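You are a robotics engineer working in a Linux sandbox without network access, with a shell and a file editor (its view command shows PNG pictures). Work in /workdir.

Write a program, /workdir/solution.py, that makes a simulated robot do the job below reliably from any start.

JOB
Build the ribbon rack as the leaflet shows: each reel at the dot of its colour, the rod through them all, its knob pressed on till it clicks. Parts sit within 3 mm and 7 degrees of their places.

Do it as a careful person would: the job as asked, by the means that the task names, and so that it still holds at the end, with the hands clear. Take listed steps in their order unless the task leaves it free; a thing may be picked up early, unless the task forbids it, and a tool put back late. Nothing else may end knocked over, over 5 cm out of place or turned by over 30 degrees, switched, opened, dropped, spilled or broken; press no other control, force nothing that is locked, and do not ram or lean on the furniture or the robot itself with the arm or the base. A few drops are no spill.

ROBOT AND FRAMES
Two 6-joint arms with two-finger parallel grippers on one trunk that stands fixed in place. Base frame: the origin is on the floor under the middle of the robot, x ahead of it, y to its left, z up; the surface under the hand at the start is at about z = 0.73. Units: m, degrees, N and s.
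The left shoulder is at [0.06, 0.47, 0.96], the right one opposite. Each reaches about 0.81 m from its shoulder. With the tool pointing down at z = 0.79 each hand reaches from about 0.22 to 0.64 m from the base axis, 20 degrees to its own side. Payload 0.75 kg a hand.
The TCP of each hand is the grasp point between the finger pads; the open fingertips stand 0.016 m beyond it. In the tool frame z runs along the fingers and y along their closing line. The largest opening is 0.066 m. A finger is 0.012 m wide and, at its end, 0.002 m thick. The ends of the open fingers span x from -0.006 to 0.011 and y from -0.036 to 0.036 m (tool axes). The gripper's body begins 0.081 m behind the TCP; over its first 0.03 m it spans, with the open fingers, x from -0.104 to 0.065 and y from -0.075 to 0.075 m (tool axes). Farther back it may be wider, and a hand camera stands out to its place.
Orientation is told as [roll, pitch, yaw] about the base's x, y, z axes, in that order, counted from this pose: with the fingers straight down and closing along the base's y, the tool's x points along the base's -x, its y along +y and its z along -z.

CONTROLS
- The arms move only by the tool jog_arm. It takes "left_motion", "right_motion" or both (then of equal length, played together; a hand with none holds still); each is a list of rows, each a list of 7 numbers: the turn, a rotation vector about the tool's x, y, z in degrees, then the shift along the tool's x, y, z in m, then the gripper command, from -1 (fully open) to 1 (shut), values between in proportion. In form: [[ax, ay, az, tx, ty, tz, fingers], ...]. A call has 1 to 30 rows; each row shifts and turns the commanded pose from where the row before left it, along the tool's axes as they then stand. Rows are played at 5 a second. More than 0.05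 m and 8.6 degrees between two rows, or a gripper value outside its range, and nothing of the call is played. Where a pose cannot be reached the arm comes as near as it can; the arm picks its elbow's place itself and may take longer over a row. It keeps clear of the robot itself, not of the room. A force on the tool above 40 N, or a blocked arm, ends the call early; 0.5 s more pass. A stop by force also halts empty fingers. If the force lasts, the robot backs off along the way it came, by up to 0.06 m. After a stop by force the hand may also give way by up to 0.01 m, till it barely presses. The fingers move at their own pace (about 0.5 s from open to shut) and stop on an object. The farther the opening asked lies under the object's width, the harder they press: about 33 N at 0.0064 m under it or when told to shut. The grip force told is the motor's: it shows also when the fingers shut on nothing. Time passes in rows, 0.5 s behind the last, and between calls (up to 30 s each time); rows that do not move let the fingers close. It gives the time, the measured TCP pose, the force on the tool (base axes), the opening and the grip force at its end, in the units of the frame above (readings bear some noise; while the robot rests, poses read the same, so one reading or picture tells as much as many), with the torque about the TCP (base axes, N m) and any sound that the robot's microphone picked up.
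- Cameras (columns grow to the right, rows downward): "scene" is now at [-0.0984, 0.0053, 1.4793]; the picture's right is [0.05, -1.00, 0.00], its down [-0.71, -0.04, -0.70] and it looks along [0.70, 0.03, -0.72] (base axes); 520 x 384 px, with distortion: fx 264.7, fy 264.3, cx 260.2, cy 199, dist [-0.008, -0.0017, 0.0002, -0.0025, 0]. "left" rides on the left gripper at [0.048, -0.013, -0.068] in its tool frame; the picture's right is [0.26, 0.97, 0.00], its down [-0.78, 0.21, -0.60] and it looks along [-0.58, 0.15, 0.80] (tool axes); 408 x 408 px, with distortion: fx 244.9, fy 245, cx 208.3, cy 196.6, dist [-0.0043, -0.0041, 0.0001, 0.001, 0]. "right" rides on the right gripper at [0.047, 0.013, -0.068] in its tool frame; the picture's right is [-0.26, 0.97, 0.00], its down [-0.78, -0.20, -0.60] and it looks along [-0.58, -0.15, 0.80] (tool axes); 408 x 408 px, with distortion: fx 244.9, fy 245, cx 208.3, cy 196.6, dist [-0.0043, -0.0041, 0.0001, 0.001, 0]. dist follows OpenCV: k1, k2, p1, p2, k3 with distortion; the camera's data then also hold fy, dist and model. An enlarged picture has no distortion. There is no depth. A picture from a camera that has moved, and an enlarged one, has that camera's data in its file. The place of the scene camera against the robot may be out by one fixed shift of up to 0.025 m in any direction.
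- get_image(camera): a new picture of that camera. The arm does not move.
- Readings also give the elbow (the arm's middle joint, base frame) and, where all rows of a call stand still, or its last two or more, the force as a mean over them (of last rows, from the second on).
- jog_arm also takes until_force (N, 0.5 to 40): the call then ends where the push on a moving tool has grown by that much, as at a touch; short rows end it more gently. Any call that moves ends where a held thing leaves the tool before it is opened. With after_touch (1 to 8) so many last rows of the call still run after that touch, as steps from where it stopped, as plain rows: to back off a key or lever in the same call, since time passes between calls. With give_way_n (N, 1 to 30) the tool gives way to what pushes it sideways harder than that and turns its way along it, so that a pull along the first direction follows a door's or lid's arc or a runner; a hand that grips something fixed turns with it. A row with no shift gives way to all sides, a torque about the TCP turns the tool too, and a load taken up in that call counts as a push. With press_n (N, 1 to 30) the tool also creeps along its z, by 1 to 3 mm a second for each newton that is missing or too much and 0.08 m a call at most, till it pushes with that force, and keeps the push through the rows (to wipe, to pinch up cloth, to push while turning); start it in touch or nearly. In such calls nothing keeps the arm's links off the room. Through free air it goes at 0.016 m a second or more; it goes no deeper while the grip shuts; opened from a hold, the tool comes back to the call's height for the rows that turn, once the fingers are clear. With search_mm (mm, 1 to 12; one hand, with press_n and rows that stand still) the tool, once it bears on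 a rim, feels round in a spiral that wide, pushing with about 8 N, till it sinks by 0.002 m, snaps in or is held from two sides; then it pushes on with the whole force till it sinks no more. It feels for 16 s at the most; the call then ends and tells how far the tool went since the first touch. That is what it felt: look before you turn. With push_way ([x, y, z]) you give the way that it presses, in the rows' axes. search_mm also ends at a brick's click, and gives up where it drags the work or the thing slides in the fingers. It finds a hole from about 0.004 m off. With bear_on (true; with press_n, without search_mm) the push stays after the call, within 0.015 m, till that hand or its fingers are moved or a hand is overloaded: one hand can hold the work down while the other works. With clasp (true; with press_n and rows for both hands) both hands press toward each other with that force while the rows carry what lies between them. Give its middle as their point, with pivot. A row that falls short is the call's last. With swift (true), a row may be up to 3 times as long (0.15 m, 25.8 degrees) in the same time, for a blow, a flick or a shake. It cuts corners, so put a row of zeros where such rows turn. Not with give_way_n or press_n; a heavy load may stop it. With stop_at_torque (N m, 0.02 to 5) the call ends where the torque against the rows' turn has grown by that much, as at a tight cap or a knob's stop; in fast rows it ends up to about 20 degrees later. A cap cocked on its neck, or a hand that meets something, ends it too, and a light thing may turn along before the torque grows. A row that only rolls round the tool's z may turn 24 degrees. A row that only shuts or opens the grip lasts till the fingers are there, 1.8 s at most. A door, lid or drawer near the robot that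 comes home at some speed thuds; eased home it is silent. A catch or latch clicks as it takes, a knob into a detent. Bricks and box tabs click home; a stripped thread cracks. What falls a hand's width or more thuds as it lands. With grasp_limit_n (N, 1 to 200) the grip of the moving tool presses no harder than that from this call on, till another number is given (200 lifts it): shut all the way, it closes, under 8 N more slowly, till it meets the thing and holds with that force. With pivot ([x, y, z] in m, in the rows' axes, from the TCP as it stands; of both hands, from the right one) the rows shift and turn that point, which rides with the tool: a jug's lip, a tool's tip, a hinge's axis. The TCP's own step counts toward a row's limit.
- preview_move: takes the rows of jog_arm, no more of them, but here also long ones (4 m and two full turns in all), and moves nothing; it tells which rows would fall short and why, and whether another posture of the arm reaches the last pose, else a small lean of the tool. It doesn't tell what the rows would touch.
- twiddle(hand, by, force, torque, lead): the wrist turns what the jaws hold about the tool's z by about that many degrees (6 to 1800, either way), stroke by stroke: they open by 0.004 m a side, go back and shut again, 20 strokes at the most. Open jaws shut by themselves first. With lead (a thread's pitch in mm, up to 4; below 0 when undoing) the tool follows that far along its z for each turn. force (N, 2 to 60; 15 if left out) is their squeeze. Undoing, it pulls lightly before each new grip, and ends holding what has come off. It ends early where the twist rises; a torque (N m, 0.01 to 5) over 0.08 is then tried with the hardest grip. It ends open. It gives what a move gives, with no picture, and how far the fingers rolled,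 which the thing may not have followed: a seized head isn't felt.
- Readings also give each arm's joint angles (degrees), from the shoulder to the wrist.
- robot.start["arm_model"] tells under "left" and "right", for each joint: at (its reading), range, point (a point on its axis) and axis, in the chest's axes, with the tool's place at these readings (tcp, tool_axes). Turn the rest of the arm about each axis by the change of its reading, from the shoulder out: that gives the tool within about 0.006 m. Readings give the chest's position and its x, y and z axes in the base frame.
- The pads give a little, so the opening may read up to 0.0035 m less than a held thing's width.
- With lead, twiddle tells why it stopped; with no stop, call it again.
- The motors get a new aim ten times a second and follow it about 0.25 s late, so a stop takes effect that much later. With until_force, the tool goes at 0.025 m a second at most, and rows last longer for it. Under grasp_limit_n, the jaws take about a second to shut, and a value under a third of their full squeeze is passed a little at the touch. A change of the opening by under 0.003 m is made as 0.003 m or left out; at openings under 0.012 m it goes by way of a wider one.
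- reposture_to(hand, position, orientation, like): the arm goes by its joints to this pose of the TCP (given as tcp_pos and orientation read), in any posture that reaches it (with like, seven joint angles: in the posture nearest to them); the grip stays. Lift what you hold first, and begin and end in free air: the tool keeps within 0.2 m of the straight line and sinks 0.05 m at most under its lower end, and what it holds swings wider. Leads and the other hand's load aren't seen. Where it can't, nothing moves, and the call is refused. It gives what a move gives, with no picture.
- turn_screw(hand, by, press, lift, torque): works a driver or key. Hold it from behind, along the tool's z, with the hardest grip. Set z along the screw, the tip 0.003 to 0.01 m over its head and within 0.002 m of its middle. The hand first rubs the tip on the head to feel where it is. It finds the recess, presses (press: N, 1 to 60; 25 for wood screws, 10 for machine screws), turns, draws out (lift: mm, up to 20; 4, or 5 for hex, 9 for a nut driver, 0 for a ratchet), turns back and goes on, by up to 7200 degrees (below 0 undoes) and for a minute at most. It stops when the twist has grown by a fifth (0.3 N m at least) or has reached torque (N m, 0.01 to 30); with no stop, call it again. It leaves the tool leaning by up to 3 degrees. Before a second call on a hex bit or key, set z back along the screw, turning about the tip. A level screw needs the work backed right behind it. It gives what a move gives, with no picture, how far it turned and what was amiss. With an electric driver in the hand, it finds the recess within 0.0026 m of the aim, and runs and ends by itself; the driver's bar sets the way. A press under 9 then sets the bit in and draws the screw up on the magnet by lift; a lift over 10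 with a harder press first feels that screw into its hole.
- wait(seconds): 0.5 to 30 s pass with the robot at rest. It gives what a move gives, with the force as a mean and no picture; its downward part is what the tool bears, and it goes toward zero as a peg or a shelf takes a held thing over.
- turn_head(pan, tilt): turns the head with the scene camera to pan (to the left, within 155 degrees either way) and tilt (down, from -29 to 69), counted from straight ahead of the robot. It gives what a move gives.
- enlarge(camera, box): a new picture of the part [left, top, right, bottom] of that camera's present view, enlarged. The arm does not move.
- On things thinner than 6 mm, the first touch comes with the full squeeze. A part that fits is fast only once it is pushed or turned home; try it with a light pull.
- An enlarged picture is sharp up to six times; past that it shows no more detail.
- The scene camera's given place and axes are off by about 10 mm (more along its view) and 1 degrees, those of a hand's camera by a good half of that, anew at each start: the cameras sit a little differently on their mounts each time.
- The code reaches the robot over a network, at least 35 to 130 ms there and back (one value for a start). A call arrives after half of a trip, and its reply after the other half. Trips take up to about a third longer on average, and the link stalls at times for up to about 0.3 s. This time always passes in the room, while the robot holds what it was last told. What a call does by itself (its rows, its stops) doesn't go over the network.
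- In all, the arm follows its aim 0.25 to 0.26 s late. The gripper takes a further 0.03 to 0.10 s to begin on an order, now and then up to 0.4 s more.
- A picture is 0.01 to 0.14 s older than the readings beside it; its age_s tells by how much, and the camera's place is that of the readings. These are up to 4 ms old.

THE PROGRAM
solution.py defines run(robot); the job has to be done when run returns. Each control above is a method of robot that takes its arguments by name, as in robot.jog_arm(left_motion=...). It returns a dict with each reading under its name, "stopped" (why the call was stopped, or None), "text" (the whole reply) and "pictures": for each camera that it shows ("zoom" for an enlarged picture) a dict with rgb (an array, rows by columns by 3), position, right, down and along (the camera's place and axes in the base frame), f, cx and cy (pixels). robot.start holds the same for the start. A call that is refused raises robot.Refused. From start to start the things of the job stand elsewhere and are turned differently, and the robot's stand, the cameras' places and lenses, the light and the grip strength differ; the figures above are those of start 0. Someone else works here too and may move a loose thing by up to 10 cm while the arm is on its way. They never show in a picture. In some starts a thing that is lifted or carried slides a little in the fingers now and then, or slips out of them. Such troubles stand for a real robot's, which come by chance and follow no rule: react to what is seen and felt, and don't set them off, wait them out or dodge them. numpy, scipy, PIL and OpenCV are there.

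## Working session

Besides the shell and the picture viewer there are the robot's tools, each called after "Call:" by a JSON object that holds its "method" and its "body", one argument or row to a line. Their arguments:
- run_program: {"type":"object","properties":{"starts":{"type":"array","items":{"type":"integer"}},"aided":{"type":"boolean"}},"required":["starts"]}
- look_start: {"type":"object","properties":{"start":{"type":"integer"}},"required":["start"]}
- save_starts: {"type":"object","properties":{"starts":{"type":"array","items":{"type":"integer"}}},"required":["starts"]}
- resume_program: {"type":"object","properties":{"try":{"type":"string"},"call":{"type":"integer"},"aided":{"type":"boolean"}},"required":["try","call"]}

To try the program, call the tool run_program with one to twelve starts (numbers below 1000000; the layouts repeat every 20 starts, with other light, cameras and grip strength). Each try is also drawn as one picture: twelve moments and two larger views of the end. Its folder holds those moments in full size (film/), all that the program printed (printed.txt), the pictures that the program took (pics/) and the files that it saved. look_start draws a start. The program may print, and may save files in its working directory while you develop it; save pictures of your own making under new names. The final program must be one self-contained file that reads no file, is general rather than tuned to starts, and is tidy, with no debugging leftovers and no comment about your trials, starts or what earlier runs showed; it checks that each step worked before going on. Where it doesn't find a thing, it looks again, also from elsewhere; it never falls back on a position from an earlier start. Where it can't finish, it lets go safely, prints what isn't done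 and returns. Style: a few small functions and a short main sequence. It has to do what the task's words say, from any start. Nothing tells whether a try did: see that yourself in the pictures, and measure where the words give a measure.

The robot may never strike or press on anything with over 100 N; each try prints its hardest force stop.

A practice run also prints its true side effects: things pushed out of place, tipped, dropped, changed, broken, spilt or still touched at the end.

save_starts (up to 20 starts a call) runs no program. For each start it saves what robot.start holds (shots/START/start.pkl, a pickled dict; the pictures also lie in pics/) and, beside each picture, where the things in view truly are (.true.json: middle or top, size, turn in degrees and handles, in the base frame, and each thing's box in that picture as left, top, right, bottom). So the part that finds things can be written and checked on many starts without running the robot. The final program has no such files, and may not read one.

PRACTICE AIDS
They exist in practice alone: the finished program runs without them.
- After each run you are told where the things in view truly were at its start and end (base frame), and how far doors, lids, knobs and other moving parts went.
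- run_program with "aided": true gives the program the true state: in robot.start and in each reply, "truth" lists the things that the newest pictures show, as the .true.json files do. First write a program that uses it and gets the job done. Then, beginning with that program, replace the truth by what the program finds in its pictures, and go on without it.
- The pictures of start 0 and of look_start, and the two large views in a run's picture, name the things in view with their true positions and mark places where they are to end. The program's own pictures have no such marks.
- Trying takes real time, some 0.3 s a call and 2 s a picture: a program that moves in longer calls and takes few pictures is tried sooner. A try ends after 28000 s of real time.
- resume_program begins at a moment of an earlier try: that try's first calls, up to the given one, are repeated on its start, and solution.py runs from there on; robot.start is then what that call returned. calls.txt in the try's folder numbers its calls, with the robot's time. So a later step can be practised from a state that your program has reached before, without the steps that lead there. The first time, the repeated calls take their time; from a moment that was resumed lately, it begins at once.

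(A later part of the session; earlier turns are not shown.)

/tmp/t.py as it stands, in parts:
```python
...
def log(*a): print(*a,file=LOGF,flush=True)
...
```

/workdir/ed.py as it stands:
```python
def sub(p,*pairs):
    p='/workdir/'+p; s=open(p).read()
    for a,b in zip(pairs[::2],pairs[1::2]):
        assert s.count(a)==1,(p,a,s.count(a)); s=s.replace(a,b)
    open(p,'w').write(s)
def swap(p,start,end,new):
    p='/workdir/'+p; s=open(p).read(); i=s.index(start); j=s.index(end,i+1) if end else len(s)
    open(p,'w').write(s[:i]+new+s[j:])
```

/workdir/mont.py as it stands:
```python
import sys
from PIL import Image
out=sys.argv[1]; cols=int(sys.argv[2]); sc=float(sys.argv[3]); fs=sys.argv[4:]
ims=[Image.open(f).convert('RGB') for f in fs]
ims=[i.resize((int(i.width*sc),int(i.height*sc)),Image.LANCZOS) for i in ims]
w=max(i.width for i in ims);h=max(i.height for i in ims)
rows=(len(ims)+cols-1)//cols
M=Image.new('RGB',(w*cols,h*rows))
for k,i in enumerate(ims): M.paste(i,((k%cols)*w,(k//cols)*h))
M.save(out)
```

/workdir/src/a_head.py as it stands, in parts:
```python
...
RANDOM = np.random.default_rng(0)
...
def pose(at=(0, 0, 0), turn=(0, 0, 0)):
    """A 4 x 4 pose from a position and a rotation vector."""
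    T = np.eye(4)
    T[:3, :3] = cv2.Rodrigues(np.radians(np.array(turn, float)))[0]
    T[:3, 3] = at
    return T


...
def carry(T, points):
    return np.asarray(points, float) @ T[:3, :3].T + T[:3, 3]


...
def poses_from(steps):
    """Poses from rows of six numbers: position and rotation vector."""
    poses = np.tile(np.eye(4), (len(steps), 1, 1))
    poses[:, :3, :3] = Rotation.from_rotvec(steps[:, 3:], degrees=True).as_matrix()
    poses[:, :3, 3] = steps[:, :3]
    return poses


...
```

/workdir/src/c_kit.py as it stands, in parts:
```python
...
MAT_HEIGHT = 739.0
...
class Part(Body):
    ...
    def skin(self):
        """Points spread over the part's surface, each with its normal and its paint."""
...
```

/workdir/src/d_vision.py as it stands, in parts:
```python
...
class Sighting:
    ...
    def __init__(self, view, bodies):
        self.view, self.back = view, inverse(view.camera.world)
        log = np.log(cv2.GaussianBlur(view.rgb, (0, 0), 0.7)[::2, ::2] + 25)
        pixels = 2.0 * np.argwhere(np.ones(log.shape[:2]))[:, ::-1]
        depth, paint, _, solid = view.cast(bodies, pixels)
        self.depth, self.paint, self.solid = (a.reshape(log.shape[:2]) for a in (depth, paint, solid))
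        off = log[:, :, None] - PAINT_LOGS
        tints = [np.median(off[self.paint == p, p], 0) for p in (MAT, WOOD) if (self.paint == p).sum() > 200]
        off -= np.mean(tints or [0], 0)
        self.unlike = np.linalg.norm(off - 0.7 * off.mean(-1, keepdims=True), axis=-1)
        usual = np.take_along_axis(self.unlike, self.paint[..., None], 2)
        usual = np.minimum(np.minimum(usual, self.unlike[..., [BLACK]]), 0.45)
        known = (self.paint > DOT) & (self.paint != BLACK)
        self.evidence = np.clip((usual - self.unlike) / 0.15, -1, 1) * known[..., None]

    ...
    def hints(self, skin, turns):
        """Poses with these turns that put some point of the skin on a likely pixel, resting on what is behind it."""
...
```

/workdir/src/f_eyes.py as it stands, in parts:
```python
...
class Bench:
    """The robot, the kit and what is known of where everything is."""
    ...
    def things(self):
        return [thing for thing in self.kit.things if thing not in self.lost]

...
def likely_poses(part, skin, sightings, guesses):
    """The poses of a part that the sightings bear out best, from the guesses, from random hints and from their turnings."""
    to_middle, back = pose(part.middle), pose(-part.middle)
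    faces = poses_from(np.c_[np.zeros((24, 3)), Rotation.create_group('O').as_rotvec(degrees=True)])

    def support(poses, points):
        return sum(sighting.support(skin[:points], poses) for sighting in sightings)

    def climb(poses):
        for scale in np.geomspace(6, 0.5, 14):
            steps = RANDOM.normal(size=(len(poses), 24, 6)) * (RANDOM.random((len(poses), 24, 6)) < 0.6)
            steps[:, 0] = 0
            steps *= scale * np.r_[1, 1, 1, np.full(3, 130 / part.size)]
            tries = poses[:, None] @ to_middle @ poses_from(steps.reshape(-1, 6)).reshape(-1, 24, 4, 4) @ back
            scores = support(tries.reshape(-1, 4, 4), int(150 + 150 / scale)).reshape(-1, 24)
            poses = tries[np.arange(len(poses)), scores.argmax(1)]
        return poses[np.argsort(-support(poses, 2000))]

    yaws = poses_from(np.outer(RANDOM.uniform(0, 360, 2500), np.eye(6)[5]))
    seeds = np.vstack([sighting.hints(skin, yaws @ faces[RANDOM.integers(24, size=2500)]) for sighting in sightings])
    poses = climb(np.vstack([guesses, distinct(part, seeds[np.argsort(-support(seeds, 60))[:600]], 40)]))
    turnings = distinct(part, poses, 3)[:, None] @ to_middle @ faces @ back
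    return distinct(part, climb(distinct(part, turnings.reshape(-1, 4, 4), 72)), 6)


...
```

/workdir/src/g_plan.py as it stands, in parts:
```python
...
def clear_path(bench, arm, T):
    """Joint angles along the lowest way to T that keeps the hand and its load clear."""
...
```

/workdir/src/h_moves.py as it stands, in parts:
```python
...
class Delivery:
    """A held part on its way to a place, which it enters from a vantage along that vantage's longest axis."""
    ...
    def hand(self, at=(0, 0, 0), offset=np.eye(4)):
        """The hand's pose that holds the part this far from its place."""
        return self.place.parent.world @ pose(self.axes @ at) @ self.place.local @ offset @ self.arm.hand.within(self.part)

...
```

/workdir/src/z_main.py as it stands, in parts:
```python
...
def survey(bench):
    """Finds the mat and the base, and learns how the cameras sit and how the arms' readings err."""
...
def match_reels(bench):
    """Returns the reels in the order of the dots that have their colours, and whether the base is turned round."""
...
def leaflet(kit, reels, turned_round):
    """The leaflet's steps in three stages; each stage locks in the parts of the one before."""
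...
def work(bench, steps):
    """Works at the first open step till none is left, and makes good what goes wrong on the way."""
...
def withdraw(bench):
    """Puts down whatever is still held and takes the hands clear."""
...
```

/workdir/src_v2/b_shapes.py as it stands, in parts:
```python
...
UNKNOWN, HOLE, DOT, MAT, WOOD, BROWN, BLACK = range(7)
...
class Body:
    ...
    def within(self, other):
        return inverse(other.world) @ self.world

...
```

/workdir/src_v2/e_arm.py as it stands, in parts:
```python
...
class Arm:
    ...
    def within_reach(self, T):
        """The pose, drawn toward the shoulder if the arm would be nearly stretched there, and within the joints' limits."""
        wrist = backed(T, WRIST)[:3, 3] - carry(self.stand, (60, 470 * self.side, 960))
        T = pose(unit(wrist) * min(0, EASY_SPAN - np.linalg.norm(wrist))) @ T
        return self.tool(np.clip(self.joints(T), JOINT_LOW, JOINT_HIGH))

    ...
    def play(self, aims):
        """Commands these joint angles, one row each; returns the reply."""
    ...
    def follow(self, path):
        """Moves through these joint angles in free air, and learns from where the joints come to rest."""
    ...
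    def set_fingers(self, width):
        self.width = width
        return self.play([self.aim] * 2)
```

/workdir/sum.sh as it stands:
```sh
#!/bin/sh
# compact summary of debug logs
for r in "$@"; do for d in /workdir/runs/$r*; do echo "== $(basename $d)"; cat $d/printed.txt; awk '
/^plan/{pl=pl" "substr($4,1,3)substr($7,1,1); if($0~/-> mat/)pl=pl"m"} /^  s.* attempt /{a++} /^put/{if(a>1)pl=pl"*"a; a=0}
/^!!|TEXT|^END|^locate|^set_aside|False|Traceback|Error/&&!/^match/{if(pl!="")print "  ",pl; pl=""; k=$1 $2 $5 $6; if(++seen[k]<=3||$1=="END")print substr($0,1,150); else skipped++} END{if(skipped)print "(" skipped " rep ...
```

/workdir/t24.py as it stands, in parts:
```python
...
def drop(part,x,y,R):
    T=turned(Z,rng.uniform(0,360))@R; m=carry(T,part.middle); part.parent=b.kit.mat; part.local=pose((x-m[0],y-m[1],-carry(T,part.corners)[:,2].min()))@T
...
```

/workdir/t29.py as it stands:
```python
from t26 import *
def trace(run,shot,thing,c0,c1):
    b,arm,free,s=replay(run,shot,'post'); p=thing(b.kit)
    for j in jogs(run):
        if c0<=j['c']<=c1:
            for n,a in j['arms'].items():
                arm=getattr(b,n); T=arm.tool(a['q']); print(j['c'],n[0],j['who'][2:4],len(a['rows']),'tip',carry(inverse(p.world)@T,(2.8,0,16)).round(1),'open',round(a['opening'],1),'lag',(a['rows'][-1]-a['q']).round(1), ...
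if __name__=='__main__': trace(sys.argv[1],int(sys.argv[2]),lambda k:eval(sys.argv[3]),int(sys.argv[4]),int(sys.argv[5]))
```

View /workdir/pics/m1.png

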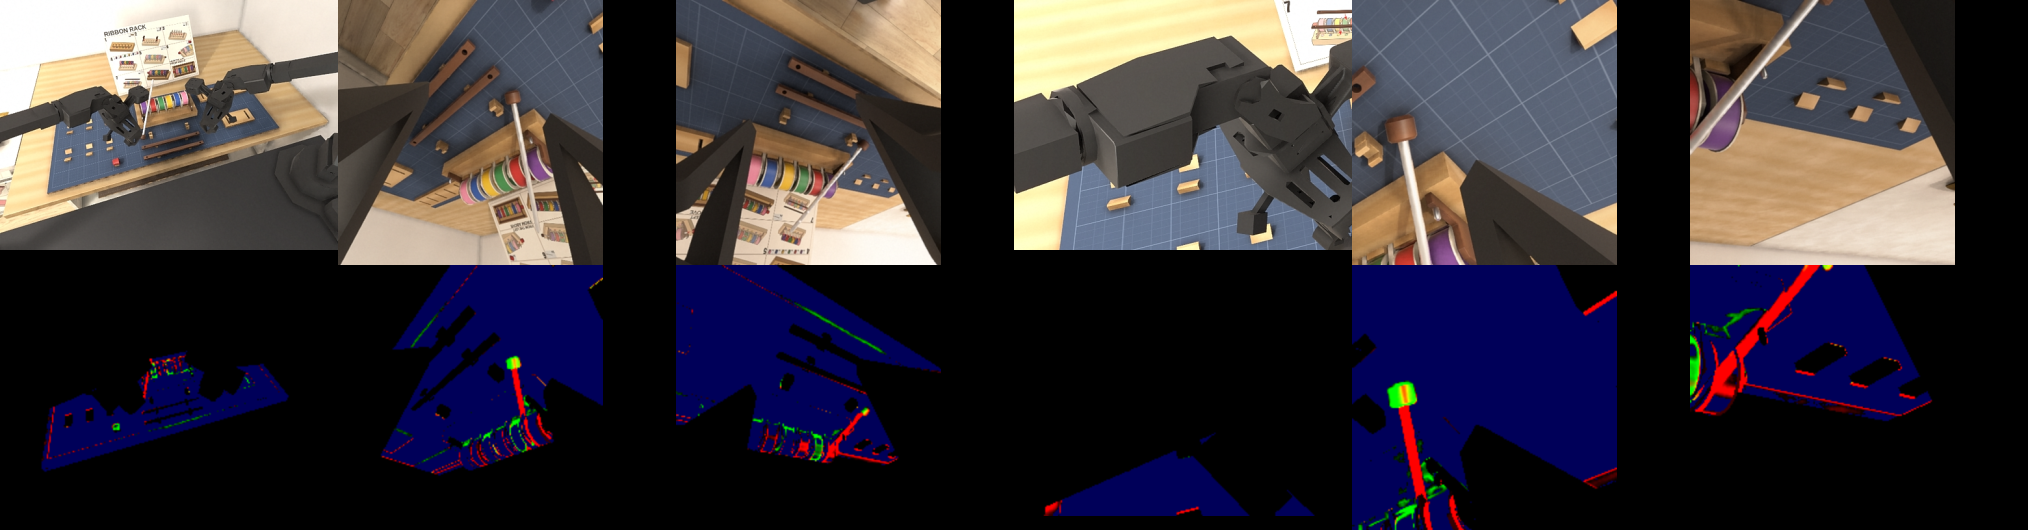

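```bash
cd /workdir && python3 - <<'E'
from ed import *
sub('src/d_vision.py',"        known = (self.paint > DOT) & (self.paint != BLACK)\n",
"        border = cv2.morphologyEx(self.paint.astype(np.uint8), cv2.MORPH_GRADIENT, np.ones((3, 3)))\n        known = (self.paint > DOT) & (self.paint != BLACK) & (border == 0)\n")
sub('src/f_eyes.py','''    yaws = poses_from(np.outer(RANDOM.uniform(0, 360, 2500), np.eye(6)[5]))
    seeds = np.vstack([sighting.hints(skin, yaws @ faces[RANDOM.integers(24, size=2500)]) for sighting in sightings])
''','''    yaws = poses_from(np.outer(RANDOM.uniform(0, 360, 4000), np.eye(6)[5]))
    leans = poses_from(np.outer(np.maximum(RANDOM.uniform(-45, 45, 4000), 0), np.eye(6)[3]))
    seeds = np.vstack([sighting.hints(skin, yaws @ leans @ faces[RANDOM.integers(24, size=4000)]) for sighting in sightings])
''','''        return sum(sighting.support(skin[:points], poses) for sighting in sightings)
''','''        sunk = MAT_HEIGHT - 5 - (poses[:, 2, :3] @ skin[:60, :3].T).min(1) - poses[:, 2, 3]
        return sum(sighting.support(skin[:points], poses) for sighting in sightings) - np.maximum(sunk, 0) / 10
''')
E
python3 t30.py 031_start23 285 291 301; python3 t30.py 029
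cat > exp/drop.py <<'E'

DROPPED=set(); DR=np.random.default_rng(SEED)
_attempt=Delivery.attempt
def attempt(job):
    if job.part not in DROPPED and job.part in TODROP:
        DROPPED.add(job.part); arm=job.arm
        path=clear_path(job.bench,arm,arm.within_reach(job.hand(job.vantage))); k=int(DR.uniform(0,0.95)*len(path))
        if k: arm.follow(path[:k])
        log('!! DROP',job.part.name,'at',carry(job.part.within(job.bench.kit.mat),job.part.middle),'k',k,len(path))
        arm.width=min(arm.opening+12,66); arm.held=None; arm.play([arm.aim]*3); arm.held=job.part; arm.set_fingers(0)
        log('!! still held')
    return _attempt(job)
Delivery.attempt=attempt
def run(robot):
    global TODROP
    bench=Bench(robot); survey(bench); kit=bench.kit
    steps=sum(leaflet(kit,*match_reels(bench)),[]); TODROP=[steps[k].part for k in DROPS]
    for k in DO:
        try: work(bench,[steps[k]])
        except Stuck as e:
            log('!! GAVE UP',k,e); print('gave up',k,steps[k].part.name,e)
            for p in bench.lost: kit.things.remove(p); kit.table.gone=1
            for p in bench.lost: p.parent,p.local=kit.mat,pose((0,0,-500)); kit.things.insert(len(kit.things),p)
            bench.lost.clear()
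    withdraw(bench)
E
sed -i 's/for p in bench.lost: kit.things.remove(p); kit.table.gone=1/pass/; s/; kit.things.insert(len(kit.things),p)//' exp/drop.py
cat > drop.sh <<'E'
#!/bin/sh
# usage: drop.sh seed "do list" ["drop list"]
cd /workdir; (cat src/z_main.py; echo "SEED=$1; DO=[$2]; DROPS=[${3:-$2}]"; cat exp/drop.py) > /tmp/u.py; sed -i 's/< 24:/< 12:/' /tmp/u.py; ./d.sh /tmp/u.py
E
chmod +x drop.sh; ./drop.sh 1 "0,1,2,4,6,8,10,12,13,14,15,16"; cp -r src src_v3
```

```text
031_start23 285 rod True 0.80 348 [500. -64. 815.] y axis [ 0.73 -0.38  0.56] truth ([0.495, -0.06, 0.815], 110.0, 56) 7s
031_start23 291 rod True 0.84 408 [500. -64. 816.] y axis [ 0.73 -0.38  0.57] truth ([0.495, -0.06, 0.815], 110.0, 56) 8s
031_start23 301 rod True 0.86 409 [500. -64. 816.] y axis [ 0.73 -0.38  0.57] truth ([0.495, -0.06, 0.815], 110.0, 56) 7s
029 210 rail True 0.98 507 [274.  -9. 752.] y axis [ 0.06 -1.   -0.  ] truth ([0.513, -0.008, 0.787], -90.0, 0) 8s
```

Call:
{"method": "run_program", "body": {
  "starts": [61],
  "aided": true
}}

```text
start 61: the program ran to its end; ended at 2344 s after 1296 calls; force stops 0; side effects: none; picture: runs/032_start61/film.png
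truly, at the start (base frame, m): ribbon rack base middle [0.501, 0.017, 0.759], turned 76.0 degrees; rack end middle [0.346, -0.265, 0.766], turned -90.0 degrees; rack end middle [0.346, -0.355, 0.766], turned -90.0 degrees; rack divider middle [0.511, -0.214, 0.766], turned -90.0 degrees; rack divider middle [0.511, -0.262, 0.766], turned -90.0 degrees; rack divider middle [0.511, -0.31, 0.766], turned -90.0 degrees; rack divider middle [0.511, -0.358, 0.766], turned -90.0 degrees; rack divider middle [0.511, -0.406, 0.766], turned -90.0 degrees; ribbon reel middle [0.373, 0.291, 0.767], turned 0.0 degrees; ribbon reel middle [0.498, 0.216, 0.767], turned 0.0 degrees; ribbon reel middle [0.372, 0.366, 0.767], turned 0.0 degrees; ribbon reel middle [0.497, 0.366, 0.767], turned 0.0 degrees; ribbon reel middle [0.373, 0.216, 0.767], turned 0.0 degrees; ribbon reel middle [0.498, 0.291, 0.767], turned 0.0 degrees; reel rod middle [0.364, -0.015, 0.755], turned -180.0 degrees; guide rail middle [0.317, -0.015, 0.75], turned -90.0 degrees
truly, at the end (base frame, m): ribbon rack base middle [0.462, -0.007, 0.759], turned 89.0 degrees; rack end middle [0.436, -0.158, 0.766], turned -93.0 degrees; rack end middle [0.461, -0.109, 0.786], turned -91.0 degrees; rack divider middle [0.468, 0.062, 0.791], turned -91.0 degrees; rack divider middle [0.51, -0.265, 0.766], turned -90.0 degrees; rack divider middle [0.595, 0.011, 0.762], turned -89.0 degrees; rack divider middle [0.511, -0.358, 0.766], turned -90.0 degrees; rack divider middle [0.463, -0.074, 0.797], turned 88.0 degrees; ribbon reel middle [0.373, 0.291, 0.767], turned 0.0 degrees; ribbon reel middle [0.509, 0.182, 0.755], turned -85.0 degrees; ribbon reel middle [0.372, 0.366, 0.767], turned 0.0 degrees; ribbon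 reel middle [0.467, 0.01, 0.802], turned 180.0 degrees; ribbon reel middle [0.373, 0.216, 0.767], turned 0.0 degrees; ribbon reel middle [0.477, 0.132, 0.794], turned 176.0 degrees; reel rod middle [0.47, 0.041, 0.804], turned -4.0 degrees; guide rail middle [0.5, -0.008, 0.782], turned -92.0 degrees
gave up 0 end no hand can bring the end to its place
gave up 4 divider no hand can bring the divider to its place
gave up 8 reel the reel was not found
gave up 14 knob the rod keeps going astray
gave up 15 rail no hand can bring the rail to its place
gave up 16 rail no hand can bring the rail to its place
```

```bash
cd /workdir; sed -i 's/k=$1 $2 $5 $6;/k=$1 $2 $5 $6 ($2=="DROP"||$1=="locate_part"?$4 $NF:"");/' sum.sh; N=70 ./sum.sh 032
```

```text
== 032_start61
gave up 0 end no hand can bring the end to its place
gave up 4 divider no hand can bring the divider to its place
gave up 8 reel the reel was not found
gave up 14 knob the rod keeps going astray
gave up 15 rail no hand can bring the rail to its place
gave up 16 rail no hand can bring the rail to its place
    endr
!! DROP end at [  16.1 -144.4  101.1] k 6 14
!! put c72 97s Missing end
  s021 confirm 118s False (0.06 250) mat [  36.0 -258.9   44.7 -102.7  112.5  -52.9] [ 464.9 -277.4  763.8]
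locate_part c94 157s end mat [  63.5 -242.9    9.7  -74.2   74.2  -64.9] world middle [ 502.2 -254.6  745.4]
!! plan c94 158s Stuck no hand can bring the end to its place
!! plan c94 159s Stuck no hand can bring the end to its place
!! work c94 159s Stuck no hand can bring the end to its place
!! GAVE UP 0 no hand can bring the end to its place
    endr
!! DROP end at [  45.7 -108.5  110.3] k 12 14
!! put c111 189s Missing end
locate_part c122 208s end mat [  42.9 -109.3   42.4    6.8  124.6  123.6] world middle [457.9 -94.4 781.2]
    endlm endr divr
!! DROP divider at [  96.9 -198.8   90.7] k 2 17
!! put c209 350s Missing divider
locate_part c222 371s divider mat [  99.7 -195.6   11.8    1.0  107.6 -143.4] world middle [ 511.6 -233.6  758.3]
    divrm divl divr
!! DROP divider at [ 48.2   4.6 134.0] k 19 22
!! put c317 525s Missing divider
  s085 confirm 548s False (0.12 8) mat [166.1  31.0  10.0  30.2 -41.5 158.9] [585.9   5.2 770.9]
locate_part c339 589s divider mat [ 172.5   24.4    6.9  -28.3    0.6 -177.2] world middle [593.0  12.2 771.5]
!! plan c339 592s Stuck no hand can bring the divider to its place
!! work c339 597s Stuck no hand can bring the divider to its place
!! GAVE UP 4 no hand can bring the divider to its place
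    divr
!! DROP divider at [  99.1 -366.3   99.8] k 6 23
!! put c362 632s Missing divider
locate_part c373 652s divider mat [  99.4 -366.0   10.1    0.0   -0.5    0.1] world middle [ 511.0 -378.1  776.1]
    divr*2 reel
!! DROP reel at [ 93.3 157.0 105.7] k 8 20
!! put c443 774s Missing reel
  s118 confirm 791s False (0.14 7) mat [ 70.7 392.2  76.2 155.8  35.5 -66.0] [483.2 380.2 815.2]
  s122 confirm 826s False (0.03 355) mat [ 108.3  411.6   96.0 -142.9  -21.5 -103.2] [520.8 399.5 835.0]
  s126 confirm 886s False (0.01 518) mat [101.7 429.9 103.9  33.5 -77.1   8.3] [514.2 417.9 842.9]
  s130 confirm 973s False (0.00 383) mat [125.3 416.0 101.4  69.9  15.8  -8.1] [537.8 403.9 840.4]
!! locate_part c487 973s Stuck the reel was not found
  s134 confirm 1002s False (0.00 445) mat [124.1 416.5 101.4 -11.2 -73.0  19.1] [536.7 404.5 840.4]
  s138 confirm 1034s False (0.24 25) mat [157.6   2.0  34.6  28.0 173.9 -35.4] [569.7 -10.1 773.6]
  s142 confirm 1089s False (0.00 66) mat [ 776.8 1122.8   41.9   90.0   -0.6   -0.6] [1189.9 1110.2  780.9]
  s146 confirm 1171s False (0.00 196) mat [ 776.8 1122.8   41.9   90.0   -0.6   -0.6] [1189.9 1110.2  780.9]
!! locate_part c532 1171s Stuck the reel was not found
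!! work c532 1171s Stuck the reel was not found
!! GAVE UP 8 the reel was not found
    reel
!! DROP reel at [ 59.5  51.8 140.5] k 18 24
!! put c548 1210s Missing reel
locate_part c559 1227s reel mat [  60.5   15.7   50.5   56.2 -102.5  -94.4] world middle [472.6   3.8 789.5]
    reel reel
!! DROP reel at [ 87.0 252.5  83.3] k 4 12
!! put c619 1317s Missing reel
locate_part c632 1336s reel mat [-129.3  283.9   28.0   -9.8 -135.5   -4.1] world middle [283.0 272.1 767.0]
    reel rodrm
!! DROP rod at [-78.6  -5.1  98.2] k 23 45
!! put c698 1428s Missing rod
locate_part c709 1447s rod mat [-74.7 -23.4  28.8 -60.7 -66.8 -80.1] world middle [337.4 -35.3 767.8]
    rodrm
   TEXT 725 stopped in row 4 (right hand): the held thing left the tool; the commanded pose is now the measured one
!! put c725 1473s Missing rod
locate_part c738 1494s rod mat [-77.9 -21.7  28.4  69.6  57.5 -69.7] world middle [334.3 -33.5 767.4]
    rodrm rodl knolm
!! DROP knob at [-124.3  210.5   58.3] k 0 34
!! put c854 1686s Missing knob
locate_part c867 1706s knob mat [-124.1  209.8   11.1    0.1  129.4    0.1] world middle [288.2 197.9 750.1]
    knolm
   TEXT 897 left hand out of reach, approached as far as the arm can: row 7 (row 7: the arm would meet the robot's body; short by 0.004 m and 0.0 degr
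    knor
!! grasp c920 1799s Missing rod
!! put c921 1801s Missing rod
  s254 confirm 1834s False (0.48 216) mat [ 76.9  53.6  41.8 118.9  -9.8 128.2] [489.1  41.6 780.8]
```

```bash
cd /workdir && N=200 ./sum.sh 032 | tail -n +77; R=runs/032_start61; python3 mont.py pics/m1.png 2 0.47 $(ls $R/s*confirm* | sed -n '2,4p;6,7p;16,21p') ; ls $R/s*confirm* | sed -n '2,4p;6,7p;16,21p' | tr '\n' ' ' | sed 's#runs/032_start61/##g'
```

```text
  s254 confirm 1834s False (0.48 216) mat [ 76.9  53.6  41.8 118.9  -9.8 128.2] [489.1  41.6 780.8]
locate_part c945 1878s rod mat [ 54.7  60.4  64.3   8.2  -3.5 175.0] world middle [466.9  48.5 803.3]
!! put c961 1927s Missing base
!! set_aside c961 1927s Missing base
   *3
set_aside c986 1976s ok
    knor
!! grasp c1007 2016s Missing rod
  s275 confirm 2051s False (0.45 273) mat [ 56.5  59.4  62.2  15.7  -3.2 174.4] [468.7  47.4 801.2]
  s279 confirm 2098s False (0.52 233) mat [ 54.3  60.5  64.8  14.2  -2.7 174.0] [466.5  48.5 803.8]
  s283 confirm 2176s False (0.37 228) mat [ 53.9  55.3  64.9  10.0  -1.5 173.2] [466.1  43.3 803.9]
  s287 confirm 2281s False (0.51 285) mat [ 57.2  60.0  61.5  22.5  -4.7 174.3] [469.4  48.0 800.5]
!! locate_part c1054 2281s Stuck the rod was not found
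  s291 confirm 2328s False (0.47 196) mat [  68.6   61.3   48.4 -171.7    1.4  -15.0] [480.8  49.3 787.4]
  s295 confirm 2372s False (0.46 238) mat [ 55.7  61.4  63.6 130.7  -7.8 117.9] [467.9  49.4 802.6]
  s299 confirm 2450s False (0.50 204) mat [  65.2   53.1   53.2 -172.8    3.6  -29.2] [477.4  41.1 792.2]
locate_part c1098 2560s rod mat [ 55.4  59.1  63.4 127.2  -7.6 124.6] world middle [467.6  47.1 802.4]
   *2
set_aside c1117 2615s ok
    knor
!! grasp c1137 2649s Missing rod
!! work c1138 2652s Stuck the rod keeps going astray
!! GAVE UP 14 the rod keeps going astray
!! put c1156 2695s Missing base
!! set_aside c1156 2695s Missing base
   *3
set_aside c1180 2740s ok
    rair
!! DROP rail at [ 84.9   7.9 122.9] k 12 17
!! put c1206 2772s Missing rail
  s328 confirm 2790s False (0.22 41) mat [  40.5   19.1   28.3 -175.5   11.8   15.4] [452.7   7.2 767.3]
  s332 confirm 2827s False (0.32 50) mat [  41.0   19.5   28.9 -169.7    8.9   47.0] [453.2   7.5 767.9]
  s336 confirm 2890s False (0.19 113) mat [ 41.2  27.6  29.4   8.2 165.0   7.2] [453.3  15.6 768.4]
locate_part c1250 2986s rail mat [  82.8    5.8   49.4  -63.4    1.4 -164.5] world middle [494.9  -6.2 788.4]
    rail
!! grasp c1254 3008s Missing rail
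locate_part c1265 3031s rail mat [ 85.4   2.9  47.0  69.1   6.8 155.5] world middle [497.6  -9.1 786.0]
!! work c1265 3032s Stuck no hand can bring the rail to its place
!! GAVE UP 15 no hand can bring the rail to its place
    rair
!! DROP rail at [-71.7   8.9  72.8] k 4 8
!! put c1281 3058s Missing rail
locate_part c1294 3078s rail mat [-69.4   8.8   6.2  -0.8 -89.2  -1.0] world middle [342.7  -3.0 745.2]
END c1296 3086s
(9 repeats)
s025_confirm.jpg s033_confirm.jpg s059_confirm.jpg s089_confirm.jpg s097_confirm.jpg s154_confirm.jpg s173_confirm.jpg s192_confirm.jpg s200_confirm.jpg s236_confirm.jpg s254_confirm.jpg 
```

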